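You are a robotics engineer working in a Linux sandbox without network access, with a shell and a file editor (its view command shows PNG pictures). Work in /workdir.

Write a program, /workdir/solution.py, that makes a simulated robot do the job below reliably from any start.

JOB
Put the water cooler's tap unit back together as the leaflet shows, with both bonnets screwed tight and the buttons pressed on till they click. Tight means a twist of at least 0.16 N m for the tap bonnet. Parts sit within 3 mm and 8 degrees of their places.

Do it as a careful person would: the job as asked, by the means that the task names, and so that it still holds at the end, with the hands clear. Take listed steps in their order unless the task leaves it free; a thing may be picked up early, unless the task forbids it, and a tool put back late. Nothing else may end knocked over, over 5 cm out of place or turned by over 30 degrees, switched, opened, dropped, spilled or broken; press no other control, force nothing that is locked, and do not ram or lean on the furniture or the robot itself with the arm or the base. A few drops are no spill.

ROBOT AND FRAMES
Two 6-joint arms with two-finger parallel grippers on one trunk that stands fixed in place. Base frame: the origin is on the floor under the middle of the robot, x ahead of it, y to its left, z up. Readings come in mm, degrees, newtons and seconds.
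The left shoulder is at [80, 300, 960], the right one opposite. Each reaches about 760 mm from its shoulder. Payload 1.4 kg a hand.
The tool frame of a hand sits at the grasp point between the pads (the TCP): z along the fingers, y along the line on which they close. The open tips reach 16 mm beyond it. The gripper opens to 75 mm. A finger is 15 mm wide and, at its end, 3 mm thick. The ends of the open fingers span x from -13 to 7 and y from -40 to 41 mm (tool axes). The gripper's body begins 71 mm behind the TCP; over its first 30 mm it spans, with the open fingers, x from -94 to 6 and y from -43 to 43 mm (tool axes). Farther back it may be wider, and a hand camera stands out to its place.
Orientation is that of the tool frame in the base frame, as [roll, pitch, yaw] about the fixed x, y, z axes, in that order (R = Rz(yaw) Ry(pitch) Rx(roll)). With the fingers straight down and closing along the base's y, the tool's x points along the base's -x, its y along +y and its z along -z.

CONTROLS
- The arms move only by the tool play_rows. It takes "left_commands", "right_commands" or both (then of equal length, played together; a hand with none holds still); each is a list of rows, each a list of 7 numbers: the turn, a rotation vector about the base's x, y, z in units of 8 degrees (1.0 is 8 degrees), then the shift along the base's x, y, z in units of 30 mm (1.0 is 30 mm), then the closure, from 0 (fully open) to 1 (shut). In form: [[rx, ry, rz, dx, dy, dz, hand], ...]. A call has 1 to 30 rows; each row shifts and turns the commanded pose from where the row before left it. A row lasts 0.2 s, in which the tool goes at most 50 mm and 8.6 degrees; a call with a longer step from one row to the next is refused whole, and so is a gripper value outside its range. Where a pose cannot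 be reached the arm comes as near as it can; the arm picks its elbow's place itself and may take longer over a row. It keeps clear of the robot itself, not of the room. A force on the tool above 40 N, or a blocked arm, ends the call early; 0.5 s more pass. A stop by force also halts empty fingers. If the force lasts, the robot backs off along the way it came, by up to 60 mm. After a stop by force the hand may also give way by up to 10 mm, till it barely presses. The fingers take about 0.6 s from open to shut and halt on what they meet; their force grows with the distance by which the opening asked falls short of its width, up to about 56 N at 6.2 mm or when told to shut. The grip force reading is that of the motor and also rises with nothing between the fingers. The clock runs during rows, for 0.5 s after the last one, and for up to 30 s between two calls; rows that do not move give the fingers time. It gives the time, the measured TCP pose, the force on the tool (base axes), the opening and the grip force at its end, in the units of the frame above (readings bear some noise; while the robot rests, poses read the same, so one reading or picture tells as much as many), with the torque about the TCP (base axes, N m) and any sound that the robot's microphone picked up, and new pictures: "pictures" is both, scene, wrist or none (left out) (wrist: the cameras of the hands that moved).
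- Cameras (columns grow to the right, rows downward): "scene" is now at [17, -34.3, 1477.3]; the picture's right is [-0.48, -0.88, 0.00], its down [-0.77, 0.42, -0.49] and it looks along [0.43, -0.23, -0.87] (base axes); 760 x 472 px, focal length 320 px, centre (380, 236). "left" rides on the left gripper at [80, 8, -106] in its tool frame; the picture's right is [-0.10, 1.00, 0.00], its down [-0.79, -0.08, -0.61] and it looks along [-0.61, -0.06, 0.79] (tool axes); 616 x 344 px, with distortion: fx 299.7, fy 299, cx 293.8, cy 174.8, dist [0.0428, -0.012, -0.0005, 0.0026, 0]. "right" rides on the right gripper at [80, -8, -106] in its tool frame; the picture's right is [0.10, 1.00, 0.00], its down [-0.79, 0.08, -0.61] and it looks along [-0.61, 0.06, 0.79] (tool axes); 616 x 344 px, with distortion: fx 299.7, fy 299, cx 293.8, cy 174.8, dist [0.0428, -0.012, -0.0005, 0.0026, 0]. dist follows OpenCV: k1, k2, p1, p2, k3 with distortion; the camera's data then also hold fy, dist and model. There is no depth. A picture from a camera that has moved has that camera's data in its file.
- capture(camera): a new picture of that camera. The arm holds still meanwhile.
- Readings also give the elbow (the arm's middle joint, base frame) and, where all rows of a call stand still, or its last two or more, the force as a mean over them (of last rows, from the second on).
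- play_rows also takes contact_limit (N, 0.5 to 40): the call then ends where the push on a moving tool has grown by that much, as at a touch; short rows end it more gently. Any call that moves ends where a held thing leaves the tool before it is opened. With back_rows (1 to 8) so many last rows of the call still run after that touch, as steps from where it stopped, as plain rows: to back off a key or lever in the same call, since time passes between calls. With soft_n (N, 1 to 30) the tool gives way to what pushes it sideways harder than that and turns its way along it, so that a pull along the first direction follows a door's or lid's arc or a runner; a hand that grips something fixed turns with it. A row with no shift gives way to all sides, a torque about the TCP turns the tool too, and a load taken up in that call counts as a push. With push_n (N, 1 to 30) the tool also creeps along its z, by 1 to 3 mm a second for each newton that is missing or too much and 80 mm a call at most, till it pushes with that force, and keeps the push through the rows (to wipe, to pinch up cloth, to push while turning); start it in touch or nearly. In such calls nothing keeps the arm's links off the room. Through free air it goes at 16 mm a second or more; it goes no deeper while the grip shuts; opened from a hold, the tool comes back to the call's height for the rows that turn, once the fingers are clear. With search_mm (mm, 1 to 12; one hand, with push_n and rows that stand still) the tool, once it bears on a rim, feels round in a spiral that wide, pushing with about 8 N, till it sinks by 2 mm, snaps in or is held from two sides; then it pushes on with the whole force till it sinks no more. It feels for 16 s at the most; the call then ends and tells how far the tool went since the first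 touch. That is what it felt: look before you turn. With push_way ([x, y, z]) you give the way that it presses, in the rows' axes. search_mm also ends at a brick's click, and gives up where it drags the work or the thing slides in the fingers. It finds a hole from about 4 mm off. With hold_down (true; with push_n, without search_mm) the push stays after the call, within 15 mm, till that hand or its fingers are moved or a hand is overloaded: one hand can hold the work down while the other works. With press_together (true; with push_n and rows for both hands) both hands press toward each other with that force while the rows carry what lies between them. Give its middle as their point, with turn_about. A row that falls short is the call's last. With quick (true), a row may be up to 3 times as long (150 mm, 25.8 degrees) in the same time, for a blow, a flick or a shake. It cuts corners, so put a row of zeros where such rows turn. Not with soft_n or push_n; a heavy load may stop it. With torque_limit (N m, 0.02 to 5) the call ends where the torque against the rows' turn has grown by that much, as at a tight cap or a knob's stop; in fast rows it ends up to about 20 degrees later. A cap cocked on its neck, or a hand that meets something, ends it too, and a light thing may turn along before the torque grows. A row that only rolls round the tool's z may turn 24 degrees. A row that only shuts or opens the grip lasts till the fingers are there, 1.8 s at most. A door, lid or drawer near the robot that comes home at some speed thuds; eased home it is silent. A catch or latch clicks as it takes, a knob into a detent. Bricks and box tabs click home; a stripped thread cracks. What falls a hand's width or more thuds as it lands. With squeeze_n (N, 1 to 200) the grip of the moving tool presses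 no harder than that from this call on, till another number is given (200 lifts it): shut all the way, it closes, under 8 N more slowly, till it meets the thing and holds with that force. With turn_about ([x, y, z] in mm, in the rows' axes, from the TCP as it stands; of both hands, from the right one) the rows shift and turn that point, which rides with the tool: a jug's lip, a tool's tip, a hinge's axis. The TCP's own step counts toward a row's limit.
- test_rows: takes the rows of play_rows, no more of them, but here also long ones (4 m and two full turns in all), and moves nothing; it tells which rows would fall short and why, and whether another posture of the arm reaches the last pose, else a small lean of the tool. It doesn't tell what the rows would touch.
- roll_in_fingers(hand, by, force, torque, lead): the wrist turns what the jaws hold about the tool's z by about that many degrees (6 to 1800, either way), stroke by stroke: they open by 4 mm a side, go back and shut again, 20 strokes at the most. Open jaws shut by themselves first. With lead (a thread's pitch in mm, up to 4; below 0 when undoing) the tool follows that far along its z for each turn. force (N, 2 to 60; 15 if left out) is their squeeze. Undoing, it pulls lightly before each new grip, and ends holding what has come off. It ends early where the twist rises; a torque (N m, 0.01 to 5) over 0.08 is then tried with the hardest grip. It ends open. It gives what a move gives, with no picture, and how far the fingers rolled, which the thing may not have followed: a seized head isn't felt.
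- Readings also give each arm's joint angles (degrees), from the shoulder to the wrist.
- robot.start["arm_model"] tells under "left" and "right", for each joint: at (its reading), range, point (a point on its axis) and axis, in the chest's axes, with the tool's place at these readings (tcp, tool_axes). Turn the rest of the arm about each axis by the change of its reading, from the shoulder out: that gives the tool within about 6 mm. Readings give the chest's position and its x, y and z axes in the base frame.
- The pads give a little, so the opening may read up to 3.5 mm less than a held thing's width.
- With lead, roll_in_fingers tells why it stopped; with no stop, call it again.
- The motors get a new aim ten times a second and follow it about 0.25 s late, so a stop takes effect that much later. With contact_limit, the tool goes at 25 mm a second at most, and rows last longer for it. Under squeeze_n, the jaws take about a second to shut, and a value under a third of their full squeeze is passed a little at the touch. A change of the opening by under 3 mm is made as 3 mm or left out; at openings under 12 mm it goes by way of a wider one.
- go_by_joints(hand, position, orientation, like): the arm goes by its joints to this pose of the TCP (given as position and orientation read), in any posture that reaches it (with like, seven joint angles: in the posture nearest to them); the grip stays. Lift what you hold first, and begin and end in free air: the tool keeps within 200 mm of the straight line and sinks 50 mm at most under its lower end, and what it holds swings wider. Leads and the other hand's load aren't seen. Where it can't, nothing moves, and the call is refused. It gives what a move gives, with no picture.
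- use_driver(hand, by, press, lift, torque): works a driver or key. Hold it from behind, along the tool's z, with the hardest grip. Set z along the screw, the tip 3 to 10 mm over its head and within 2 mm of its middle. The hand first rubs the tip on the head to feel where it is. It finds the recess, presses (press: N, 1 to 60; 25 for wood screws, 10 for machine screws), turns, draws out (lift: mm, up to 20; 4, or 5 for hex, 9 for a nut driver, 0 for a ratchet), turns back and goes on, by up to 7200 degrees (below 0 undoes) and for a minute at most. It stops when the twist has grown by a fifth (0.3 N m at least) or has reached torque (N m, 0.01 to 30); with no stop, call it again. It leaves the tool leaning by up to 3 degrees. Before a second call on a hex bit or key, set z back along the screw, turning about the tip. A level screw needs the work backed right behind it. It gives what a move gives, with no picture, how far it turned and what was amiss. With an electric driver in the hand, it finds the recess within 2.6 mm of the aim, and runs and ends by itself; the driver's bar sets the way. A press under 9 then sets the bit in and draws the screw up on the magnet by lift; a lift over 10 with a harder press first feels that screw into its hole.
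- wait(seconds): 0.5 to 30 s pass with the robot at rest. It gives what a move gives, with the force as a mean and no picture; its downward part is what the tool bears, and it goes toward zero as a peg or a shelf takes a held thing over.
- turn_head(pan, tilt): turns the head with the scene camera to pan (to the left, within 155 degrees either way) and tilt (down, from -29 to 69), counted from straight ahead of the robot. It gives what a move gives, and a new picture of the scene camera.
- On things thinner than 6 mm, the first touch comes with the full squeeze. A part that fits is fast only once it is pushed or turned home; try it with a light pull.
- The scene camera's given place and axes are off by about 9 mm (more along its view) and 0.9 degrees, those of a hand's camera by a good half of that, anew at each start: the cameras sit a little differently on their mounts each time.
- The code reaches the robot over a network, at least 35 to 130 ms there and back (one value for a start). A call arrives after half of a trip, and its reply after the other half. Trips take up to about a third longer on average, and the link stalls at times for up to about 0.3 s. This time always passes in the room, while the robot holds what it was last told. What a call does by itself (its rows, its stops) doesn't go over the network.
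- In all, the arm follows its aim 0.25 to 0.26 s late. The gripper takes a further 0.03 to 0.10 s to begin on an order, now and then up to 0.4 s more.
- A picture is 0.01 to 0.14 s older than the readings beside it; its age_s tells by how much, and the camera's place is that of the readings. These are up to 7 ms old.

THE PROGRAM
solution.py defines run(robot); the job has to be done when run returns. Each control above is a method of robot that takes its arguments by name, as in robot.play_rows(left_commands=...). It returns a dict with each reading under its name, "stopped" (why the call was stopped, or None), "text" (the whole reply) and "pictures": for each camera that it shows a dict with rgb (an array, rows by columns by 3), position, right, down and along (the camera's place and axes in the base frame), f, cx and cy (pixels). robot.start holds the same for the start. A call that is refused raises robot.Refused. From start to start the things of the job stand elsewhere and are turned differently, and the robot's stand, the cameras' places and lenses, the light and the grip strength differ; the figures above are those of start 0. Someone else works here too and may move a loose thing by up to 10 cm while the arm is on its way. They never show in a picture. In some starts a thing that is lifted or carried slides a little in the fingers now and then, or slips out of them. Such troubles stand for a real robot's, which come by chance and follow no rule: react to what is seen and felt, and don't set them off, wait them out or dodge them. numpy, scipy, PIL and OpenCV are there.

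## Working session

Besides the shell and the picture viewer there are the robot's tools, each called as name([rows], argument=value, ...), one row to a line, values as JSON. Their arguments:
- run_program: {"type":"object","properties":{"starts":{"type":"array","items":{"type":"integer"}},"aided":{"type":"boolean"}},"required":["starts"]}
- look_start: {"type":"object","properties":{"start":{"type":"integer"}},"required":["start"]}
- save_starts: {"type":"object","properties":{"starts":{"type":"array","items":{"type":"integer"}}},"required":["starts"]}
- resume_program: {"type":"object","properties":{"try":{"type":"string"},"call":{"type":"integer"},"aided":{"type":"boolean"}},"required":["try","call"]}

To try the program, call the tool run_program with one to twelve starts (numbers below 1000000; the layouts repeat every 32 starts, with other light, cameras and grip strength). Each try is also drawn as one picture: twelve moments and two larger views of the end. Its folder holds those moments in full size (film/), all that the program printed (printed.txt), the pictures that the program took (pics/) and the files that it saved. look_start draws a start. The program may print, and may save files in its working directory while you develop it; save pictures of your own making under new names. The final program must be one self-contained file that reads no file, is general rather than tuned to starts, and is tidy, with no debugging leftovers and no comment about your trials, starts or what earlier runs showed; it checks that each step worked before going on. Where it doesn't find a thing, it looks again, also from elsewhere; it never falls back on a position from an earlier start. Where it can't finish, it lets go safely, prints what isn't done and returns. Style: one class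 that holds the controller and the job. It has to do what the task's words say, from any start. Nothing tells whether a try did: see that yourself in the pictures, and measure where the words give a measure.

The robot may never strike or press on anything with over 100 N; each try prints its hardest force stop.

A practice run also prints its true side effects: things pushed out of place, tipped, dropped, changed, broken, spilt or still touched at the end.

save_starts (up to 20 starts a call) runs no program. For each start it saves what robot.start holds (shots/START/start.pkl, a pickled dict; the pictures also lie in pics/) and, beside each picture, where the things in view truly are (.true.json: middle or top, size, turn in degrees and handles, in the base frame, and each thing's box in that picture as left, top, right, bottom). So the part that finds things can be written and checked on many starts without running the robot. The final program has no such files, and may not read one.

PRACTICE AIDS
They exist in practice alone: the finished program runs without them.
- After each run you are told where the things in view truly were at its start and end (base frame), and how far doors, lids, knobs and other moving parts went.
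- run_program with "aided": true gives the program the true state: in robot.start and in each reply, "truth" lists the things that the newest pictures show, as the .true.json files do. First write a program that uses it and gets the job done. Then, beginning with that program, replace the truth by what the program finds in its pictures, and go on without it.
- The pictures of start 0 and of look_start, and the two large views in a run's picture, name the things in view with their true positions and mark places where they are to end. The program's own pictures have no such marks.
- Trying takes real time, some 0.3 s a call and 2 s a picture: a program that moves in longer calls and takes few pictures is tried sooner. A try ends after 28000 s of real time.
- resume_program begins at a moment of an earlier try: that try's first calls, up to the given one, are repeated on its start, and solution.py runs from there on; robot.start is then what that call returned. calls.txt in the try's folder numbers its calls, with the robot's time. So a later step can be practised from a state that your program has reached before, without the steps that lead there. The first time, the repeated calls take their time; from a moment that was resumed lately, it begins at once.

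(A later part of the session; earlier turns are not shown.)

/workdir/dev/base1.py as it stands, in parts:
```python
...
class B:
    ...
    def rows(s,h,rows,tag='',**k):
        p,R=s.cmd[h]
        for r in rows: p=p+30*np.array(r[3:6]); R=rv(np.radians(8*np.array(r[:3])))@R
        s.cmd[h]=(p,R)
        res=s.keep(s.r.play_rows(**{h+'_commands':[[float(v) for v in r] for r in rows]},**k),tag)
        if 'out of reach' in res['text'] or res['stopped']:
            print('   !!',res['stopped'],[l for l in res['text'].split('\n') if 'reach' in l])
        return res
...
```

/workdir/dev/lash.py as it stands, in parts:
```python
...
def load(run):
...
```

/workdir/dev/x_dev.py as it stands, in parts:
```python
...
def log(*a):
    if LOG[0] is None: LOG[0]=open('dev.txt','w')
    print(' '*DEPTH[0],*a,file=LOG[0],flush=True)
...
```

```bash
cd /workdir && cat src/c_see.py; cat src/e_find.py
```

```text
class TapUnitJob:
    """Controller and job. One Kalman filter holds the arms' errors and every thing's pose."""

    # ------------------------------------------------------------ what is known

    def set_up_beliefs(self, start):
        self.state, self.doubt, self.things = np.zeros(0), np.zeros((0, 0)), []
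        self.head = self.add_thing('head', None, None, np.eye(4), [0] * 7)
        self.eye = self.add_thing('scene', None, self.head, np.eye(4), [0.8 * DEG] * 3 + [7, 7, 10, 0.006])
        self.add_thing('plate', MOUNT_PLATE, None, np.eye(4), [0] * 7)
        self.mat = self.add_thing('mat', MAT, None, shift(390, 0, TABLE), [0] * 7)
        self.unit = self.add_thing('unit', UNIT, self.mat, np.eye(4), [0] * 7)
        for frame, corners in SURROUNDINGS:
            self.things.append(SimpleNamespace(name='room', model=shape([corners]), parent=self.mat, frame=frame,
                                               known=True, states=self.head.states, arm=False))
        self.parts = [self.add_thing(name, SHAPES[name.split()[-1]], self.mat, np.eye(4), [0] * 7) for name in PARTS]
        for part in self.parts:
            part.kind, part.known, part.doubted, part.home, part.drags = part.name.split()[-1], False, False, None, 0
        self.hands = [self.add_hand(name, side, start) for name, side in zip(HANDS, (1, -1))]

    def add_states(self, spreads):
        first, count = len(self.state), len(spreads)
        self.state = np.r_[self.state, np.zeros(count)]
        self.doubt = np.pad(self.doubt, (0, count))
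        self.doubt[first:, first:] = np.diag(np.square(spreads))
        return np.arange(first, first + count)

    def add_thing(self, name, model, parent, frame, spreads):
        """Its states: turn and shift in the parent's axes, and the error of its size or lens."""
        thing = SimpleNamespace(name=name, model=model, parent=parent, frame=frame, known=model is not None,
                                states=self.add_states(spreads), arm=False)
        self.things.append(thing)
        return thing

    def add_hand(self, name, side, start):
        """Its states: each joint's fixed error, its drift with the posture, and the shoulder's shift."""
        hand = SimpleNamespace(name=name, side=side, shoulder=np.array([60, 300 * side, 960.0]), arm=True, held=None,
                               states=self.add_states([*JOINT_ERROR, *DRIFT, 2, 2, 2]))
        frames, link = forward(hand.shoulder, TRUED_POSTURE), np.eye(15)
        link[12:, :6] = -joint_twists(frames, frames[-1, :3, 3])[3:]
        own = np.ix_(hand.states, hand.states)
        self.doubt[own] = link @ self.doubt[own] @ link.T
        reading = self.tool_reading(hand, start)
        hand.joints, hand.opening, hand.lash = backward(hand.shoulder, reading), start[name + '_opening'], 0
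        mount = inverse(reading) @ camera_pose(start['pictures'][name])
        hand.mount = mount
        hand.camera = self.add_thing(name, None, hand, mount, [0.5 * DEG] * 3 + [4, 4, 5.5, 0.004])
        hand.fingers = [self.add_thing('finger', model, hand, np.eye(4), [0, 0, 0, 0, 0.15, 0, 0])
                        for model in FINGERS]
        for model in (PALM, STALK):
            self.add_thing('body', model, hand, np.eye(4), [0] * 7)
        self.note_posture(hand, reading, hand.opening)
        return hand

    @staticmethod
    def tool_reading(hand, reply):
        axes = Rotation.from_euler('xyz', reply[hand.name + '_orientation'], degrees=True).as_matrix()
        return pose(axes, reply[hand.name + '_position'])

    def note_posture(self, hand, reading, opening):
        joints = backward(hand.shoulder, reading)
        if np.isnan(joints).any():
            joints = hand.joints
        moved = np.abs(joints - hand.joints)
        keep = np.exp(-np.linalg.norm(moved) / (60 * DEG) - 0.04 * np.minimum(moved / (0.3 * DEG), 1))
        drift = hand.states[6:12]
        self.state[drift] *= keep
        self.doubt[drift] *= keep[:, None]
        self.doubt[:, drift] *= keep
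        self.doubt[drift, drift] += (1 - keep ** 2) * DRIFT ** 2
        frames = forward(hand.shoulder, joints)
        hand.lash = (hand.lash + hand.joints - joints).clip(-BACKLASH, BACKLASH)
        hand.joints, hand.opening = joints, opening
        hand.flex = -FLEX * joint_twists(frames, carry(frames[-1], HAND_MASS_CENTRE))[5]
        for finger, side in zip(hand.fingers, (1, -1)):
            finger.frame = shift(y=side * opening / 2)

    def joint_error(self, hand):
        return self.state[hand.states[:6]] + self.state[hand.states[6:12]] + hand.flex + hand.lash

    def true_joints(self, hand):
        return hand.joints + self.joint_error(hand)

    def base(self, hand):
        return hand.shoulder + self.state[hand.states[12:]]

    def links(self, hand, joints=None):
        return forward(self.base(hand), self.true_joints(hand) if joints is None else joints)

    def where(self, thing):
        if thing is None:
            return np.eye(4)
        if thing.arm:
            return self.links(thing)[-1]
        return self.where(thing.parent) @ self.local(thing)

    def local(self, thing):
        change = self.state[thing.states]
        return pose(turn(change[:3]) @ thing.frame, thing.frame[:3, 3] + change[3:6])

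    def twists(self, thing):
        """How a thing's true pose changes with the states."""
        if thing is None:
            return np.zeros((6, len(self.state)))
        if thing.arm:
            out = self.twists(None)
            out[:, thing.states[:12]] = np.tile(joint_twists(self.links(thing), 0), 2)
            out[3:, thing.states[12:]] = np.eye(3)
            return out
        out, axes = self.twists(thing.parent), self.where(thing.parent)[:3, :3]
        out[:3, thing.states[:3]] = out[3:, thing.states[3:6]] = axes
        out[3:, thing.states[:3]] = skew(self.where(thing)[:3, 3]) @ axes
        return out

    def put(self, thing, parent, frame, turns, shifts, about=None):
        """Believe afresh that a thing is at this world pose and rides with this parent."""
        thing.parent, thing.frame, thing.known = parent, inverse(self.where(parent)) @ frame, True
        self.state[thing.states] = self.doubt[thing.states] = self.doubt[:, thing.states] = 0
        self.loosen(thing, turns, shifts, about)

    def loosen(self, thing, turns, shifts, about=None):
        """Adds doubt: turns in degrees about a point, and shifts, both in the parent's frame."""
        spread = np.eye(6)
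        if about is not None:
            spread[3:, :3] = skew(about - self.local(thing)[:3, 3])
        spread = spread * np.r_[np.ones(3) * turns * DEG, np.ones(3) * shifts]
        self.doubt[np.ix_(thing.states[:6], thing.states[:6])] += spread @ spread.T

    # ------------------------------------------------------------ fitting models to pictures

    def open_view(self, name, picture):
        if name == 'scene':
            camera, self.head.frame = self.eye, camera_pose(picture)
        else:
            hand = self.hands[HANDS.index(name)]
            camera = hand.camera
            self.note_posture(hand, camera_pose(picture) @ inverse(hand.mount), hand.opening)
        return SimpleNamespace(camera=camera, rgb=picture['rgb'], given=lens_of(picture),
                               image=edge_image(picture['rgb']), maps={})

    def lens(self, view):
        zoom = 1 + self.state[view.camera.states[6]]
        return SimpleNamespace(**{**vars(view.given), 'focal': view.given.focal * zoom})

    def pixels(self, view, points):
        local = carry(inverse(self.where(view.camera)), np.reshape(points, (-1, 3)))
        return np.where(local[:, 2:] > 15, project(self.lens(view), local), -100)

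    def covered(self, view, points, owner=None):
        """Which world points lie behind a known thing or an arm."""
        eye, out = self.where(view.camera)[:3, 3], np.zeros(len(points), bool)
        for thing in self.things:
            if thing.known and not (thing.model is STALK and thing.parent is view.camera.parent):
                back = inverse(self.where(thing))
                margin = -0.25 if thing is owner else 0.8
                out[~out] = hidden(thing.model.walls, carry(back, eye), carry(back, points[~out]), margin)
        for hand in self.hands:
            if view.camera is not hand.camera:
                rays, centres = (eye - points)[:, None], arm_balls(self.links(hand))
                along = (((centres - points[:, None]) * rays).sum(2) / (rays ** 2).sum(2)).clip(0, 1)
                miss = np.linalg.norm(points[:, None] + along[..., None] * rays - centres, axis=2)
                out |= (miss < ARM_BALLS[:, 4]).any(1)
        return out

    def trace(self, view, thing):
        """Edge points of a thing that the picture should show."""
        frame, lens = self.where(thing), self.lens(view)
        placed = inverse(self.where(view.camera)) @ frame
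        marks = outline(thing.model, lens, placed, 2.5 if thing.model.radius < 80 else 4.0)
        points = carry(frame, marks.points)
        marks = subset(marks, in_picture(lens, self.pixels(view, points), 4) & (points[:, 2] > TABLE - 3))
        return subset(marks, ~self.covered(view, carry(frame, marks.points), thing))

    def linearise(self, traces):
        """Pixels and normals of traced edges, and how they move: pixels = rates @ gains @ states."""
        pixels, normals, rates, gains = [], [], [], []
        for number, (view, thing, marks) in enumerate(traces):
            frame, lens = self.where(thing), self.lens(view)
            swell = (marks.points - thing.model.middle) @ frame[:3, :3].T / thing.model.radius
            points = carry(frame, marks.points) + swell * self.state[thing.states[6]]
            here, moves = self.pixels(view, points), pixel_rates(lens, self.where(view.camera), points)
            normal = unit(self.pixels(view, points + 0.1 * marks.way @ frame[:3, :3].T) - here)[:, ::-1] * [1, -1]
            rate = np.zeros((len(points), 2, 8 * len(traces)))
            rate[:, :, 8 * number:8 * number + 8] = np.dstack([moves, moves[..., 3:] @ swell[..., None], here - lens.centre])
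            gain = np.vstack([self.twists(thing) - self.twists(view.camera), np.zeros((2, len(self.state)))])
            gain[6, thing.states[6]] = gain[7, view.camera.states[6]] = 1
            for pile, item in zip((pixels, normals, rates, gains), (here, normal, rate, gain)):
                pile.append(item)
        return [np.concatenate(pile) for pile in (pixels, normals, rates, gains)]

    def trace_all(self, views, group):
        """The traces of all things in all pictures, and for each point the number of its trace."""
        traces = [(view, thing, self.trace(view, thing)) for view, thing in product(views, group)]
        traces = [trace for trace in traces if len(trace[2].points)]
        return traces, np.repeat(np.arange(len(traces)), [len(marks.points) for _, _, marks in traces])

    def blurred_maps(self, view, blur):
        if not view.maps:
            view.maps[0] = np.array(edge_maps(view.image), np.float16)
        if blur not in view.maps:
            view.maps[blur] = np.array([(cv2.GaussianBlur(m, (0, 0), blur) - cv2.blur(m, (8 * blur + 1,) * 2))
                                        * np.sqrt(blur) for m in view.maps[0].astype(np.float32)], np.float16)
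        return view.maps[blur]

    def search(self, views, group, random):
        """Anneal random guesses over all that the doubt allows; gives the best change of state."""
        traces, owners = self.trace_all(views, group)
        if len(owners) < 12:
            return 0
        pixels, normals, rates, gains = self.linearise(traces)
        some = np.linspace(0, len(pixels) - 1, min(len(pixels), 220)).astype(int)
        pixels, rates, owners = pixels[some], rates[some], owners[some]
        bins = np.round(np.arctan2(normals[some, 1], normals[some, 0]) * 8 / np.pi).astype(int) % 8
        values, vectors = np.linalg.eigh(self.doubt)
        root = vectors * np.sqrt(values.clip(0))
        moves, sizes, ways = np.linalg.svd(rates.reshape(2 * len(pixels), -1) @ gains @ root, full_matrices=False)
        count = min(int((sizes > 0.8 * np.sqrt(len(pixels))).sum()), 8)
        if not count:
            return 0
        moves, spread = (moves * sizes)[:, :count].T.astype(np.float32), sizes[:count] / np.sqrt(len(pixels))
        guesses = 1.2 * random.standard_normal((int(np.clip(60 * np.prod(spread.clip(1.5) / 1.5), 400, 8000)), count))
        for blur in (4, 4, 4, 2, 2, 2, 1, 1, 1)[0 if spread[0] > 6 else 4:]:
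            spots = (pixels + 0.5 + (guesses @ moves).reshape(len(guesses), -1, 2)).astype(int)
            merit = 0
            for number, (view, _, _) in enumerate(traces):
                column, row = spots[:, owners == number].clip(0, view.given.size - 1).T
                merit += self.blurred_maps(view, blur)[bins[owners == number, None], row, column].sum(0, float) / len(pixels)
            best = guesses[np.argsort(0.002 * (guesses ** 2).sum(1) - merit)[:15 * blur]]
            step = np.minimum(0.6 * blur / spread, 0.6)
            guesses = np.vstack([best, np.repeat(best, 20, 0) + step * random.standard_normal((20 * len(best), count))])
        return root @ ways[:count].T @ best[0]

    def refine(self, views, group, prior, reaches):
        """Pulls the state onto the nearest edges. Gives the share of them found and the doubt removed."""
        traces, owners = self.trace_all(views, group)
        if len(owners) < 12:
            return SimpleNamespace(support=-1, state=prior)
        for reach in reaches:
            pixels, normals, rates, gains = self.linearise(traces)
            offsets, strength = np.hstack([find_edges(view.image, pixels[owners == number], normals[owners == number], reach)
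                                           for number, (view, _, _) in enumerate(traces)])
            rates, spread = np.einsum('na,nak->nk', normals, rates), self.doubt @ gains.T
            wanted, left = offsets + rates @ gains @ (self.state - prior), offsets
            trust = strength ** 4 / (strength ** 4 + 2.5 ** 4) / 0.5 ** 2 / (1 + np.bincount(owners) / 30)[owners]
            for scale in (reach / 2, reach / 3, reach / 3):
                weighted = rates.T * trust / (1 + (left / scale) ** 2) ** 2
                gain = spread @ np.linalg.inv(np.eye(len(gains)) + weighted @ rates @ gains @ spread)
                self.state = prior + gain @ weighted @ wanted
                left = wanted - rates @ gains @ (self.state - prior)
        return SimpleNamespace(support=np.mean((np.abs(left) < 0.8) & (strength > 1.6)), state=self.state,
                               learnt=gain @ weighted @ rates @ spread.T, details=(traces, owners, pixels, normals, offsets, left, strength))

    def fit(self, views, group, need=0.55, tries=1):
        """Matches things to pictures and learns from them if the share of edges found reaches need.

        Returns that share, or -1 where the pictures can't show them.
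        """
        sizes = [thing.states[6] for thing in group]
        self.state[sizes] = self.doubt[sizes] = self.doubt[:, sizes] = 0
        self.doubt[sizes, sizes] = 0.25 ** 2
        prior, matches = self.state, []
        for attempt in range(tries):
            start = best.state if attempt % 3 else prior
            self.state = start
            self.state = start + self.search(views, group, np.random.default_rng(attempt))
            matches.append(self.refine(views, group, prior, (6, 5, 4, 3, 3, 2, 1.6)[0 if attempt % 2 else 4:]))
            best = max(matches, key=lambda match: match.support)
            if best.support > 0.82:
                break
        self.state = prior
        if best.support > 0:
            self.report_fit(views, group, *best.details, best.support)
        if best.support >= need:
            self.state = best.state
            self.doubt -= (best.learnt + best.learnt.T) / 2
        return best.support

    def report_fit(self, *details):
        pass

    # ------------------------------------------------------------ finding things

    def find_mat(self, view):
        """Places the mat where its outline holds the most teal. Returns whether its edges fit there."""
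        x, y = np.mgrid[0:1000:4, -800:800:4]
        pixels = self.pixels(view, np.dstack([x, y, np.full(x.shape, TABLE)])).reshape(*x.shape, 2)
        red, green, blue = np.moveaxis(sample(np.log(view.rgb.astype(np.float32) + 5), pixels), -1, 0)
        teal = (green - red > 0.2) & (np.abs(blue - green) < 0.6 * (green - red))
        size = np.ptp(MAT.corners, axis=0)[1::-1] / 4
        score = cv2.blur(teal.astype(np.float32), tuple(size.round().astype(int)), borderType=cv2.BORDER_CONSTANT)
        best = np.unravel_index(score.argmax(), x.shape)
        frame = shift(x[best] - MAT.middle[0], y[best], TABLE)
        self.put(self.mat, None, frame, (0, 0, 0.05), (12, 12, 0))
        self.put(self.unit, self.mat, frame, (0, 0, 0.1), (0.4, 0.4, 0))
        return score.max() > 0.3 and self.fit([view], [self.unit, self.mat], 0.6, 4) >= 0.6

    def chart(self, view):
        """Keeps a picture for searching: its camera's place over the mat, and the table as it shows it."""
        mat = self.where(self.mat)
        view.back, view.lens = inverse(self.where(view.camera)) @ mat, self.lens(view)
        pixels = self.pixels(view, carry(mat, CHART)).reshape(*CHART.shape[:2], 2)
        free = in_picture(view.lens, pixels[1::3, 1::3], 3)
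        free[free] = ~self.covered(view, carry(mat, CHART[1::3, 1::3][free]))
        free = cv2.resize(cv2.erode(free.astype(np.uint8), None), CHART.shape[1::-1], interpolation=cv2.INTER_NEAREST) > 0
        red, green, blue = cv2.split(np.log(cv2.GaussianBlur(view.rgb.astype(np.float32), (0, 0), 0.7) + 5))
        view.colours = cv2.merge([(red + green + blue) / 3, red - green, blue - (red + green) / 2])
        view.chart = sample(view.colours, pixels)
        on_mat = free & (np.abs(CHART - MAT.middle) < np.ptp(MAT.corners, axis=0) / 2 + 20 * Z).all(2)
        if on_mat.sum() > 300:
            view.camera.teal = np.median(view.chart[on_mat], axis=0)
        view.colours, view.chart = view.colours - view.camera.teal, view.chart - view.camera.teal
        sight = inverse(view.back)[:3, 3] - CHART
        view.weight = free * unit(sight)[..., 2] ** 4 * 1e5 / (sight ** 2).sum(2)
        return view

    @staticmethod
    def colour_misfit(colours, part):
        *colour, spread = COLOURS[part.name]
        return (((colours - np.float32(colour)) / np.float32([0.5, spread, spread])) ** 2).sum(-1)

    def candidates(self, views, part, rest, allowed):
        """Poses at which the part's footprint has its colour and stands out from what is round it."""
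        weight = sum(view.weight for view in views)
        chart = (sum(view.chart * view.weight[..., None] for view in views) / (weight[..., None] + 1e-9)).astype(np.float32)
        half, lying = int(part.model.radius / CELL) + 6, abs(rest[2, 2]) < 0.9
        yaws = np.arange(0, 180, 6 if part.model.radius > 50 else 20 if lying else 180) * DEG
        scores, seen = [], (weight > 0).astype(np.float32)
        for yaw in yaws:
            footprint = np.zeros((2 * half + 1,) * 2, np.float32)
            corners = carry(turn(Z * yaw) @ rest, part.model.corners)[:, 1::-1] / CELL + half
            cv2.fillConvexPoly(footprint, cv2.convexHull(corners.round().astype(np.int32)), 1)
            kernels = cv2.erode(footprint, None), cv2.dilate(footprint, None, iterations=5) - cv2.dilate(footprint, None)
            inside, around = (cv2.filter2D(chart, -1, k) / (cv2.filter2D(seen, -1, k)[..., None] + 1) for k in kernels)
            contrast = np.linalg.norm((inside - around) * np.float32([0.6, 1, 1]), axis=2)
            scores.append(np.sqrt(contrast) / (1 + self.colour_misfit(inside, part) / 8))
        score, best = np.max(scores, axis=0) * allowed * seen, np.argmax(scores, axis=0)
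        peaks = np.argwhere((score == cv2.dilate(score, None, iterations=5)) & (score > 0))
        peaks = peaks[np.argsort(-score[tuple(peaks.T)])[:12]]
        return [shift(*CHART[i, k, :2]) @ turn(Z * (yaws[best[i, k]] + flip)) @ rest
                for i, k in peaks for flip in (0, np.pi)[:1 + lying]]

    def verify(self, views, part, frame, stages=((2.0, 3, 2), (0.7, 3, 1))):
        """Slides a pose to where the part's edges fit all pictures best. Gives its merit and that pose.

        Each stage has a stride, a number of strides to either side and a blur.
        """
        model = part.model
        inner = np.vstack([0.55 * piece.corners + 0.45 * piece.middle for piece in model.pieces])
        turns = (-1, -0.5, 0, 0.5, 1) if abs(frame[2, 2]) < 0.9 or model.radius > 50 else (0,)
        for stride, count, blur in stages:
            middle, span = carry(frame, model.middle), range(-count, count + 1)
            steps = np.array(list(product(turns, span, span))) * [3 / model.radius, 1, 1] * stride
            merits, total, misfit, cell = np.zeros(len(steps)), 0.15, 0, chart_cell(middle)
            for view in sorted(views, key=lambda view: -view.weight[cell])[:5]:
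                weight, placed = np.sqrt(view.weight[cell]), view.back @ frame
                if not weight:
                    break
                marks = outline(model, view.lens, placed, max(2, model.radius / 10))
                marks = subset(marks, ~hidden(model.walls, inverse(placed)[:3, 3], marks.points, -0.25))
                pixels, ahead = (project(view.lens, carry(placed, marks.points + k * marks.way)) for k in (0, 0.1))
                bins = np.round(azimuth((ahead - pixels).T) * 8 / np.pi + 4).astype(int) % 8
                rates = pixel_rates(view.lens, shift(*-middle) @ inverse(view.back), carry(frame, marks.points) - middle)
                spots = (pixels + 0.5 + (rates[..., 2:5] @ steps.T).transpose(2, 0, 1)).astype(int).clip(0, view.lens.size - 1)
                merits += weight * self.blurred_maps(view, blur)[bins, spots[..., 1], spots[..., 0]].mean(1, float)
                colour = np.median(sample(view.colours, project(view.lens, carry(placed, inner))), axis=0)
                misfit += weight * min(self.colour_misfit(colour, part), 12)
                total += weight
            yaw, dx, dy = steps[merits.argmax()]
            frame = shift(*middle + [dx, dy, 0]) @ turn(Z * yaw) @ shift(*-middle) @ frame
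        return merits.max() / (total + misfit / 8), frame

    def locate(self, views, part, rests):
        """Looks for a part in charted pictures, where no other known thing is.

        Gives the two likeliest poses, each after its merit, which is over 1 for a plain sighting.
        """
        part.known, mat, coarse = False, self.where(self.mat), CHART[::2, ::2]
        allowed = np.ones(coarse.shape[:2], bool)
        for thing in (thing for thing in self.things if thing.known and thing is not self.mat):
            taken = np.array([bounds(inverse(mat) @ self.where(thing), piece.corners) for piece in thing.model.pieces])
            allowed &= distances(taken, coarse.reshape(-1, 3)).min(0).reshape(allowed.shape) > 5
        allowed = allowed.repeat(2, 0).repeat(2, 1) & (CHART[..., 0] > TABLE_EDGE)
        frames = [frame for rest in rests for frame in self.candidates(views, part, rest, allowed)]
        found, need = [self.verify(views, part, frame) for frame in frames], 0.035 if part.model.radius > 50 else 0.06
        if max((merit for merit, _ in found), default=0) < 1.6 * need and part.model.radius < 30:
            tiles = CHART[8::17, 8::17][cv2.dilate(allowed.astype(np.uint8), None, iterations=8)[8::17, 8::17] > 0]
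            guesses = [shift(x, y) @ rests[0] for x, y, _ in tiles]
            if abs(rests[0][2, 2]) < 0.9:
                spots = [carry(frame, part.model.middle) for _, frame in sorted(found, key=lambda match: -match[0])[:6]]
                guesses = [shift(x, y) @ turn(Z * yaw * DEG) @ rests[0] for x, y, _ in spots for yaw in range(0, 360, 30)]
            rough = [self.verify(views, part, guess, ((2.5, 7, 2),))[1] for guess in guesses]
            found += [self.verify(views, part, frame, ((0.8, 3, 1),)) for frame in rough]
        best = []
        for merit, frame in sorted(found, key=lambda match: -match[0]):
            cell = chart_cell(carry(frame, part.model.middle))
            if allowed[cell] and merit > 0.45 * need and len(best) < 2:
                best.append((merit / need, mat @ frame))
                cv2.circle(allowed.view(np.uint8), (int(cell[1]), int(cell[0])), 15, 0, -1)
        return best

    def lay(self, part, frame, turns, shifts):
        """Believes that a part lies on the table at this pose."""
        middle = carry(inverse(self.where(self.mat)) @ frame, part.model.middle)
        self.put(part, self.mat, frame, (0, 0, turns), (shifts, shifts, 0.3), middle)

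    def confirm(self, view, part, frame, rests):
        """Tries a part's ways of lying round a likely place on a fresh picture. Returns whether one fits."""
        spot, options = carry(frame, part.model.middle) * [1, 1, 0] + TABLE * Z, [frame]
        for rest in rests:
            yaws = range(0, 360, 30) if abs(rest[2, 2]) < 0.9 else (0,)
            options += [shift(*spot) @ turn(Z * yaw * DEG) @ rest for yaw in yaws if part.model.radius < 50]
        supports = []
        for option in options:
            self.lay(part, option, 10, 5)
            supports.append(self.fit([view], [part], np.inf))
        self.lay(part, options[np.argmax(supports)], 10, 5)
        need = self.least_support(part) + 0.12
        part.known = (self.fit([view], [part], need, 3) >= need
                      and np.hypot(*(carry(self.where(part), part.model.middle) - spot)[:2]) < 15)
        return part.known
```

```bash
cd /workdir; cat dev/lg.sh dev/sm.sh dev/calls.py dev/om.py; ls runs | tail -30; df -h /workdir | tail -1
```

```text
#!/bin/bash
# lg.sh RUN FROM TO : log lines between call numbers
awk -v a=$2 -v b=$3 '{ if (match($0,/#[0-9]+/)) n=substr($0,RSTART+1,RLENGTH-1)+0; if (n>=a && n<=b) print }' /workdir/runs/$1/dev.txt | sed -E 's/ +/ /g; s/\[ /[/g; s/ \]/]/g; s/ T\[[^]]*\]//; s/ op [0-9.]+//; s/(pan|float|grille|seal|plunger|spring|bonnet|button)@/@/' | cut -c1-${4:-150}
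#!/bin/bash
# sm.sh RUN : summary
for d in /workdir/runs/$1*; do echo == $(basename $d) $(tail -1 $d/printed.txt); grep -E "${2:-TROUB|!#|travel|REFUS|NOTHOME|FAILED|Error}" $d/dev.txt | sed -E 's/CHECKPOINT/CK/; s/ +/ /g; s/ d\[.*//; s/rating //; s/ (pan|plunger)@unit.*//' | cut -c1-110; done
import pickle,sys,glob,numpy as np
np.set_printoptions(precision=1,suppress=True,linewidth=200)
L=pickle.load(open(glob.glob('/workdir/runs/'+sys.argv[1]+'/log.pkl')[0],'rb'))
for n,k,a,r in L:
    if int(sys.argv[2])<=n<=int(sys.argv[3]) and k=='play_rows':
        h='left' if 'left_commands' in a else 'right'; rows=np.array(a[h+'_commands'])
        print(n,h[0],len(rows),rows[:,3:6].sum(0)*30,r[h+'_position'],r[h+'_orientation'],'F',r[h+'_force'],'op',r[h+'_opening'],'j3',r[h+'_joint angles'][3],r['stopped'] or '')
"""montage of overlay jpgs: om.py run 'n1,n2,...|a:b' cols scale [crop x0,y0,x1,y1]"""
import sys,glob,cv2,numpy as np
run=glob.glob('/workdir/runs/'+sys.argv[1]+'*')[0]; F=sorted(glob.glob(run+'/o*.jpg')); N=[int(f[-8:-4]) for f in F]
a=sys.argv[2]
if ':' in a: lo,hi=[int(v) for v in a.split(':')]; sel=[f for f,n in zip(F,N) if lo<=n<=hi]
else: sel=[F[N.index(int(v))] for v in a.split(',') if v]
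cols=int(sys.argv[3]) if len(sys.argv)>3 else 3; sc=float(sys.argv[4]) if len(sys.argv)>4 else .4
ims=[]
for f in sel:
    im=cv2.imread(f)
    if len(sys.argv)>5:
        x0,y0,x1,y1=[int(v) for v in sys.argv[5].split(',')]; im=im[y0:y1,x0:x1].copy(); cv2.putText(im,f[-8:-4],(4,22),0,.7,(0,255,255),2)
    ims.append(cv2.resize(im,None,fx=sc,fy=sc,interpolation=cv2.INTER_AREA if sc<1 else cv2.INTER_CUBIC))
h=max(i.shape[0] for i in ims); w=max(i.shape[1] for i in ims); W=np.zeros((-(-len(ims)//cols)*h,cols*w,3),np.uint8)
for k,i in enumerate(ims): W[k//cols*h:k//cols*h+i.shape[0],k%cols*w:k%cols*w+i.shape[1]]=i
cv2.imwrite('/tmp/a.png',W); print(N if len(N)<60 else len(N),W.shape)
024_start4
024_start8
025_start0
025_start31
025_start8
026_start31
026_start4
026_start8
027_start32
027_start34
027_start36
027_start39
027_start40
027_start42
027_start47
027_start58
028_start32
028_start34
028_start36
028_start39
029_start32
029_start34
029_start36
029_start39
030_start36
031_start64
031_start66
031_start68
031_start71
031_start74
/dev/vda        252G   11G   72G  13% /
```

```bash
cd /workdir && bash dev/lg.sh 031_start74 334 560 170 | head -150
```

```text
 #334 L un84 pa38 fl91 R un79 pa46 fl71 @unit [-0. 0.2 16.2] ax[-1.1 0.4] y0.0 d[-0.1 -0.6 0.1] t0
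 INSTALLED float 0
 CHECKPOINT grille0 call 334 t 570.2 cpu 75
 PLAN grille 0 right grasp 31 lean 0 rating 17.2 to [-0.8 0. 37.1] [-0.2 -0. 1.] 3s
 > take #338
 #342 R un98 gr95 @mat [-165.3 -104.3 10.1] ax[0. 0.] y-0.1 d[-0.6 0. -0.4] t0
 #344 R un99 gr96 @mat [-165.2 -104.3 10.2] ax[0. 0.] y-0.1 d[-0.6 0.1 -0.3] t0
 settle 2 [0.4 -0. 0.2 0.6 -0.2 0.3] 
 #348 R un99 gr98 @mat [-165.2 -104. 10.2] ax[0. 0.] y-0.1 d[-0.7 0.4 -0.3] t0
 settle 2 [0.6 -0. 0.5 0.3 0.7 0.5] 
 #354 R un98 gr59 gr90 @right [-165.5 -103.7 56.8] ax[0.8 -0.3] y1.2 d[0.1 -0.2 1.3] t1
 > mate #354
 #357 R un77 gr89 @right [-7.5 3.4 61.8] ax[-13.7 -1.2] y0.1 d[0.6 -0. 0.2] t15
 #363 L un78 gr92 R un69 un79 gr93 @right [0.9 3.5 47.9] ax[-14.7 -1.1] y0.0 d[-0.1 -0. 0.2] t15
 settle 8 [-0. 1. -0. 0.3 -0.4 2.1] FAIL
 #373 L un78 gr62 R un81 gr96 @right [0. -1.8 43.4] ax[-15. -0.3] y0.0 d[0. -1.3 0.7] t16
 settle 4 [-0.3 1.1 -0.2 0.2 0.2 0.9] 
 #379 L un79 gr85 R un88 gr97 @right [-0.7 -1.9 43.9] ax[-14.9 -0.6] y0.0 d[1.3 -1.4 1.3] t16
 settle 8 [-0.5 1.8 0. 0.5 0.3 0.8] 
 #389 L un75 gr92 R un85 gr98 @right [-1.7 -2.4 43.9] ax[-15.5 -0.6] y-0.2 d[1.2 -1. 1.2] t16
 settle 8 [0.1 2.3 0. 0.3 1.1 1.5] FAIL
 #399 L un79 gr61 R un82 gr96 @right [-1.1 -3.7 44.1] ax[-16.1 0.] y-0.1 d[0.8 -1.2 0.4] t17
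 settle 8 [-0.2 2.7 -0. 0.2 -1.1 -1.9] FAIL
 nudge #408 [0.4 2.3 -0.5 0.2 0.2 -4.5] h 10.9 F[-1.8 -1.3 -0.3]
 nudge #409 [0.9 2.3 -0.3 0.2 1.2 -2.2] h 8.7 F[-1.1 -0.9 -1.6]
 nudge #410 [1. 2.3 0.4 1.5 1.5 -2.7] h 6.9 F[-0.6 -2.7 -1.1]
 nudge #411 [1.1 2.8 0.3 -0.6 1.3 -3.9] h 6.3 F[-1.4 -2.4 0.1]
 nudge #412 [1.1 2.8 0.1 -1. 1.2 -4.4] h 6.1 F[-0.5 -0.7 -1.2]
 > feel #412
 nudge #413 [0.6 2. 0.4 2.2 0.1 1.1] h 5.0 F[1.2 1.1 -0.5]
 nudge #414 [1. 1.8 0.3 2.7 0.2 -1.1] h 6.2 F[1.2 -0.1 -0.4]
 nudge #415 [0.6 2. 0.3 0.7 0.1 1.5] h 4.6 F[-0.4 0.6 1.]
 nudge #416 [0.4 1.8 0.2 2.3 0.9 0.1] h 4.6 F[-1.2 -1.3 -0.5]
 nudge #417 [0.5 2. 0.2 2.8 -0.7 -0.3] h 4.8 F[-0.6 -0.6 -0.7]
 nudge #418 [0.4 2. 0.1 1.9 -3. 0.5] h 4.4 F[1. 3.4 1.3]
 nudge #419 [0.5 1.6 -0.4 0.9 -1. 0.2] h 4.2 F[1.1 3.1 1.7]
 nudge #420 [0.4 1.7 -0.2 0.9 1.8 -0.] h 4.2 F[-0.1 -0.4 0.8]
 nudge #421 [0.4 1.7 -0.2 2.5 3. 0.] h 4.2 F[-0.8 -1.4 1.2]
 nudge #422 [0.4 2.1 -0.1 3.4 1.7 0.] h 4.2 F[-0.7 0.7 1.8]
 nudge #423 [-1.1 0.1 -0.4 3.4 -1.9 1.5] h 2.6 F[1.6 2.7 -2.1]
 nudge #424 [-1. 1.1 0.4 -0.9 0.3 -3.6] h 2.6 F[-0.2 -1.2 -0.8]
 nudge #425 [-0.9 0.4 -0.5 -0.8 0.1 -4.4] h 2.5 F[-0.2 -1.2 -0.1]
 > tuck #426
 settle 2 [-0.8 0. -0. -1. 0.2 -0.2] FAIL
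 #430 L un79 gr44 R un95 gr96 @right [-1.5 -3.6 41.3] ax[-14.1 0.7] y-0.7 d[1.4 -1.1 1.7] t14
 NOTHOME grille behind [0.4 -1.7] above [3.5 4.8] @unit [-0.1 -0.5 12.] ax[0. 0.] y-0.1 d[1.9 1. -0.2] t0
 #433 L un72 un81 gr51 R un87 gr95 @right [-1.3 -3.2 42.3] ax[-14.3 0.1] y-0.7 d[1.5 -1.6 1.6] t15
 settle 6 [-0.5 0.7 -0.3 -0.5 -0.3 0.1] 
 #441 L un67 un84 gr95 R un80 gr94 @right [-0.3 1.7 44.7] ax[-14.4 -0.5] y-0.4 d[1. -1.6 0.] t15
 settle 8 [-0.2 0.4 -0.2 2.3 -3.4 1.] FAIL
 #451 L un66 un82 gr98 R un81 gr97 @right [-0.9 1.9 44.5] ax[-14.5 -0.1] y-0.4 d[0.1 -0.8 0.8] t15
 settle 8 [0.1 -0.1 -0.3 2.9 -2.1 -0.3] FAIL
 #461 L un62 un72 gr89 R un54 un87 gr93 @right [-1.7 4.4 44.4] ax[-13.7 0.4] y-1.2 d[-1.1 -0.3 -1.2] t14
 settle 8 [0.9 0.9 0.1 -0.1 0.4 -2.] FAIL
 #471 L un49 un66 gr88 R un25 un75 gr89 @right [1.7 0.1 46.1] ax[-16.3 1.6] y-2.8 d[4.3 -0.9 -0.6] t15
 settle 8 [0.5 0.5 -0.1 0.4 -0.3 -1.3] 
 nudge #480 [0.4 0.7 -0.1 -0.2 -0.7 -4.1] h 9.9 F[-2.3 2.4 -1.2]
 nudge #481 [0.6 0.7 -0.1 -0.2 -0.1 -3.7] h 9.1 F[-2. 3.1 0.2]
 nudge #482 [0.8 0.7 -0.1 -0.1 0.6 -4.6] h 9.2 F[-3.3 2.2 -1.1]
 nudge #483 [0.8 0.8 0. -0. 0.9 -4.4] h 9.1 F[-2.2 2.3 0.2]
 > feel #483
 nudge #484 [0.5 -0.5 -0.5 3.8 0.5 2.1] h 7.0 F[-0.7 4.3 0.7]
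 nudge #485 [0.7 -0.4 -0.4 3.5 -0.7 -0.5] h 7.5 F[-3.2 4.5 -1.8]
 nudge #486 [0.7 -0.5 -0.2 2.8 0.9 0.1] h 7.4 F[-2.8 1.8 -2.8]
 nudge #487 [0.7 -0.3 -0.2 3.3 2.4 0.5] h 6.9 F[-2.5 2.6 -0.5]
 nudge #488 [0.7 -0.3 -0.2 4.6 1.2 -0.6] h 7.5 F[-2. 2.9 -2.4]
 nudge #489 [1. 0.1 -0.1 2.5 -0.9 -0.] h 7.6 F[-2.2 4.3 0.8]
 nudge #490 [0.9 -0.6 -0.4 2.4 0.3 0.4] h 7.2 F[-1.9 2.9 -2.]
 nudge #491 [0.9 -0.6 -0.3 2.2 3. 0.8] h 6.4 F[-3.5 2.2 -0.6]
 nudge #492 [1.2 -0.3 -0.4 0.7 1.4 -4.9] h 6.8 F[-2.2 2.4 -0.5]
 nudge #493 [1.2 -0.4 -0.4 1. 1.4 -4.5] h 6.8 F[-3. 2.8 -0.6]
 > feel #493
 nudge #494 [1.2 -0.7 -0.4 1.8 1.7 0.1] h 6.7 F[-1.9 3.4 -1.7]
 nudge #495 [1.1 -0.5 -0.1 1.9 0.4 0.3] h 6.5 F[-2. 4.3 -0.8]
 nudge #496 [0.9 -0.6 0.3 1.8 1.7 0.7] h 5.8 F[-2.2 3.5 0.]
 nudge #497 [1. -0.6 0.1 2.4 3.3 -0.1] h 5.9 F[-1.8 3.1 -0.7]
 nudge #498 [1. -0.5 0.2 3.7 2.3 0.] h 5.8 F[-1.9 3.4 -1.3]
 nudge #499 [1.2 -0.6 -0.3 2.5 -0.4 0.] h 5.8 F[-1.2 5.2 -1.1]
 nudge #500 [0.9 -0.9 0. 2.1 0.8 1.5] h 4.3 F[-2.5 3.4 -1.7]
 nudge #501 [1.2 -0.7 -0.2 0.8 1.8 -4.6] h 4.4 F[-3.6 3.6 0.6]
 nudge #502 [1.2 -0.6 -0.2 0.8 2.1 -4.3] h 4.2 F[-2.7 3. 0.1]
 > feel #502
 nudge #503 [1.1 -0.7 -0.1 1.3 1.9 0.8] h 3.5 F[-2. 2.9 -0.1]
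 nudge #504 [1.2 -0.7 -0.1 1.6 0.9 -0.] h 3.5 F[-2.6 3.1 -2.1]
 nudge #505 [0.9 -0.8 -0.3 0.5 1.5 0.2] h 3.3 F[-2.5 4.4 1.2]
 nudge #506 [0.9 -0.5 -0.2 1.2 3.6 -0.1] h 3.3 F[-3.1 5.5 1.]
 nudge #507 [0.9 -0.5 -0.2 2.6 2.4 -0.2] h 3.5 F[-1.8 3.7 0.3]
 nudge #508 [1. -0.5 -0.1 2. -0.1 0.3] h 3.3 F[-1.4 4.5 -0.1]
 nudge #509 [0.8 -0.5 -0.1 0.1 0.8 0.] h 3.3 F[-1.9 2.6 -0.3]
 nudge #510 [0.3 -0.6 -0.5 -0.3 2.2 -0.3] h 3.6 F[0.3 4.7 -0.5]
 nudge #511 [0.3 -0.6 -0.5 1.4 3.8 0.4] h 3.2 F[-2.4 2.8 1.2]
 nudge #512 [0.3 -0.5 -0.4 3. 2.6 -0.5] h 3.6 F[-2.6 3.1 1.]
 nudge #513 [0.3 -0.5 -0.5 3.2 -0.2 0.1] h 3.5 F[-1.5 5.2 1.1]
 nudge #514 [0.3 -0.5 -0.4 1.7 1.1 0.4] h 3.1 F[-2.8 3. -1.]
 > tuck #516
 settle 2 [0.3 -0.5 -0.5 2.1 1.2 -0.3] FAIL
 #520 L un42 un79 gr88 R un75 gr96 @right [1.2 -0.1 39.6] ax[-12.9 0.4] y-2.5 d[-0.4 -0.1 -0.] t13
 settle 2 [0.2 -2.6 -0.1 -1.9 -1.9 -1.6] FAIL
 #524 L un60 un73 gr83 R un79 gr97 @right [0.5 -1. 40.8] ax[-11.5 0.1] y-1.9 d[0.6 -1.2 0.2] t12
 NOTHOME grille behind [3.5 -1.4] above [5.2 4.3] @unit [-0.1 -0.5 12.1] ax[0. 0.] y-0.1 d[0.9 -0.7 -0.2] t0
 #527 L un44 un60 gr87 R un45 un67 gr96 @right [2.4 -12.2 44.4] ax[-10.7 1.1] y-3.7 d[0.2 -2.1 -0.2] t11
 settle 8 [1.4 -3.8 1.1 -1.1 6.3 -3.1] FAIL
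 #537 L un61 un82 gr99 R un83 gr88 @right [-2.5 2.4 49.1] ax[-9.8 1.] y-1.9 d[-0.2 -0.4 -0.4] t10
 settle 8 [-0.5 -1.4 -0.4 -1.1 -2.3 -0.2] FAIL
 #547 L un66 un84 gr99 R un54 un59 gr94 @right [4.1 3.4 45.5] ax[-13. -0.7] y-1.0 d[0.2 -1.1 -0.2] t13
 settle 8 [1.4 -0.4 0.2 -0.3 1. -1.4] FAIL
 #557 L un57 un88 gr99 R un71 un73 gr89 @right [1.8 -0.2 46.8] ax[-13.2 1.6] y-2.2 d[-0.3 -1.1 0.2] t14
 settle 8 [0.6 -0.2 0.2 1.3 0.8 1.] FAIL
```

```bash
cd /workdir && cat > /tmp/j.py <<'E'
import pickle,sys,glob,numpy as np
np.set_printoptions(precision=1,suppress=True,linewidth=200)
L=pickle.load(open(glob.glob('/workdir/runs/'+sys.argv[1]+'/log.pkl')[0],'rb'))
for n,k,a,r in L:
    if int(sys.argv[2])<=n<=int(sys.argv[3]) and k=='play_rows':
        h='left' if 'left_commands' in a else 'right'; rows=np.array(a[h+'_commands'])
        U=[t for t in r.get('truth',[]) if 'unit' in t['name']]
        print(n,h[0],len(rows),rows[:,3:6].sum(0)*30,r[h+'_position'],'F',r[h+'_force'],np.array(r[h+'_joint angles'])[[0,1,3,4,5,6]],(U[0]['centre'],U[0]['yaw']) if U else '')
E
cp /tmp/j.py dev/joints.py; python3 dev/joints.py 031_start74 355 400 | cut -c1-190; rm -f /tmp/a.png; python3 dev/om.py 031_start74 362,363,398,399 2 0.62
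```

```text
355 r 30 [ 81.1 134.3  43.7] [307.7, 94.8, 874.0] F [-1.0, -1.2, -1.1] [ 64.1  49.3  59.3  63.6 101.3 -24.4] ([410.0, -20.0, 829.0], -90.0)
356 r 7 [ 75.  -33.1 -45.1] [380.1, 62.7, 827.6] F [-0.2, 1.1, -0.9] [ 55.   53.9  61.8  55.2 100.5 -33.8] ([410.0, -20.0, 829.0], -90.0)
358 r 3 [  7.7  -3.6 -12.2] [387.5, 62.2, 814.3] F [-1.8, -0.2, -1.2] [ 54.4  55.3  62.2  52.9 100.8 -34.5] ([410.0, -20.0, 829.0], -90.0)
359 l 2 [0. 0. 0.] [294.9, 495.1, 1038.4] F [1.0, -0.5, 0.0] [-39.7   3.7  86.7  73.8  90.4   0.8] ([410.0, -20.0, 829.0], -90.0)
360 l 30 [  91.8 -268.   270.1] [386.8, 227.7, 1310.2] F [-0.3, 0.1, -0.5] [ -6.6 -14.2  71.8  50.6  37.8 -55.7] ([410.0, -20.0, 829.0], -90.0)
361 l 19 [   7.3  -15.8 -488.5] [394.5, 213.1, 821.3] F [-0.6, 0.5, -0.6] [  -5.7   30.2  115.9   40.9   31.3 -102.3] ([410.0, -20.0, 829.0], -90.0)
364 r 1 [-3.8 -5.4 -4.7] [387.3, 59.3, 809.4] F [1.1, 2.8, -0.4] [ 54.5  55.4  63.5  51.8 101.4 -34.6] ([410.0, -20.0, 829.0], -90.0)
365 r 1 [-1.3  2.4  5.5] [387.1, 58.9, 808.8] F [1.1, 5.3, -1.1] [ 54.4  55.4  63.6  51.8 101.2 -34.9] ([410.0, -20.0, 829.0], -90.0)
366 r 1 [ 1.1 -1.9  0.2] [386.6, 58.1, 808.3] F [-0.2, 1.0, -2.7] [ 54.4  55.4  63.6  51.9 101.3 -34.8] ([410.0, -20.0, 829.0], -90.0)
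367 r 1 [ 1.7  1.2 -0.3] [386.9, 58.4, 808.1] F [-0.6, -0.6, -2.3] [ 54.4  55.5  63.6  51.8 101.4 -34.3] ([410.0, -20.0, 829.0], -90.0)
368 r 1 [-0.9 -2.3  0. ] [386.8, 58.5, 808.4] F [0.4, 1.3, -1.8] [ 54.4  55.4  63.6  51.8 101.4 -34.4] ([410.0, -20.0, 829.0], -90.0)
369 r 1 [-0.1 -0.6  0.5] [386.8, 58.5, 808.3] F [0.8, 1.0, -1.9] [ 54.4  55.4  63.6  51.8 101.4 -34.4] ([410.0, -20.0, 829.0], -90.0)
370 r 1 [-0.  -0.8  0.1] [387.1, 58.4, 808.3] F [0.4, 3.5, -1.5] [ 54.4  55.4  63.7  51.7 101.4 -34.5] ([410.0, -20.0, 829.0], -90.0)
371 r 1 [-0.1 -0.9  0.1] [386.5, 57.4, 807.7] F [-0.9, -0.3, -2.5] [ 54.4  55.5  63.6  51.9 101.6 -34.3] ([410.0, -20.0, 829.0], -90.0)
374 r 1 [0.4 3.9 7.5] [387.3, 58.8, 808.7] F [1.8, 4.2, -1.5] [ 54.4  55.   64.4  50.9 101.6 -34.4] ([410.0, -20.0, 829.0], -90.0)
375 r 1 [-2.2 -2.5 -6.1] [387.0, 58.7, 808.4] F [0.9, 2.7, -2.3] [ 54.5  55.   64.5  50.9 101.5 -34.5] ([410.0, -20.0, 829.0], -90.0)
376 r 1 [-0.9 -0.9 -0.3] [386.5, 57.9, 808.3] F [-0.1, 2.1, -2.8] [ 54.4  55.   64.5  51.2 101.4 -34.7] ([410.0, -20.0, 829.0], -90.0)
377 r 1 [0.1 0.7 2.9] [385.2, 57.4, 808.9] F [0.6, 1.9, -3.2] [ 54.5  55.1  64.2  51.7 101.4 -34.5] ([409.0, -20.0, 829.0], -90.0)
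380 r 1 [2.9 0.8 0.9] [385.9, 58.3, 809.1] F [1.0, 2.4, -1.6] [ 54.5  55.   64.3  51.5 101.5 -34.4] ([409.0, -20.0, 829.0], -90.0)
381 r 1 [-5.3 -3.8 -4.3] [383.9, 56.7, 807.6] F [0.1, 2.2, -3.1] [ 54.6  55.   64.7  51.6 101.5 -34.4] ([409.0, -20.0, 829.0], -90.0)
382 r 1 [2.1 4.1 7.6] [384.0, 57.3, 808.5] F [1.7, 1.3, -2.9] [ 54.7  54.7  65.   51.2 101.5 -34.4] ([409.0, -20.0, 829.0], -90.0)
383 r 1 [ 1.8 -1.2  0.9] [384.5, 57.4, 808.8] F [2.9, 4.3, -3.7] [ 54.7  54.7  65.   51.1 101.8 -34.3] ([409.0, -20.0, 829.0], -90.0)
384 r 1 [-2.4 -0.3 -8.1] [383.9, 57.2, 808.1] F [0.3, 1.2, -2.1] [ 54.7  54.7  65.1  51.1 101.7 -34.4] ([409.0, -20.0, 829.0], -90.0)
385 r 1 [2.5 0.5 8.9] [384.2, 56.9, 808.9] F [1.5, 3.3, -3.3] [ 54.7  54.7  65.   51.2 101.7 -34.4] ([409.0, -20.0, 829.0], -90.0)
386 r 1 [-1.4  1.1  0.1] [384.1, 57.2, 809.0] F [0.1, 3.2, -3.6] [ 54.7  54.5  65.3  50.9 101.7 -34.4] ([409.0, -20.0, 829.0], -90.0)
387 r 1 [ 1.7 -1.1  1. ] [384.5, 57.2, 809.1] F [1.0, 3.8, -2.3] [ 54.8  54.5  65.3  50.8 102.1 -34.2] ([409.0, -20.0, 829.0], -90.0)
390 r 1 [ -2.9  -5.  -13. ] [383.0, 54.7, 808.0] F [-1.5, 0.6, -2.9] [ 54.9  55.6  63.5  53.1 102.4 -34.2] ([409.0, -20.0, 829.0], -90.0)
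391 r 1 [3.  8.6 4.4] [383.9, 56.1, 808.7] F [0.3, 2.5, -1.1] [ 54.8  55.6  63.5  52.9 102.3 -34.2] ([409.0, -20.0, 829.0], -90.0)
392 r 1 [0.8 1.3 0.7] [383.8, 56.1, 808.5] F [-0.7, 0.1, -1.2] [ 54.9  55.6  63.4  52.9 102.4 -34.2] ([409.0, -20.0, 829.0], -90.0)
393 r 1 [ 2.3 -0.5  0.7] [386.2, 55.4, 807.4] F [-0.1, 0.2, -1.5] [ 54.8  55.6  63.9  52.  103.2 -34.2] ([409.0, -20.0, 829.0], -90.0)
394 r 1 [-4.   1.   7.2] [383.2, 56.1, 808.4] F [0.0, 1.4, -1.8] [ 54.9  55.2  64.1  52.3 102.2 -34. ] ([409.0, -20.0, 829.0], -89.0)
395 r 1 [ 3.6 -1.1 -6.9] [385.0, 56.2, 807.3] F [-0.9, -0.6, -2.6] [ 54.9  55.1  64.7  51.3 102.9 -34. ] ([409.0, -20.0, 829.0], -89.0)
396 r 1 [-3.4  0.9  7.6] [383.9, 56.8, 809.1] F [0.2, 1.9, -2.8] [ 54.8  54.8  64.8  51.4 102.2 -34.2] ([409.0, -21.0, 829.0], -89.0)
397 r 1 [ 3.  -1.2 -7. ] [385.3, 56.8, 808.5] F [1.2, 2.8, -1.1] [ 55.   54.7  65.3  50.7 103.  -34.2] ([409.0, -21.0, 829.0], -89.0)
400 r 1 [-2.7 -1.   1. ] [384.6, 56.7, 808.6] F [1.7, 4.2, -1.8] [ 55.   54.5  65.7  50.4 103.  -34.1] ([409.0, -21.0, 829.0], -89.0)
157 (854, 1528, 3)
```

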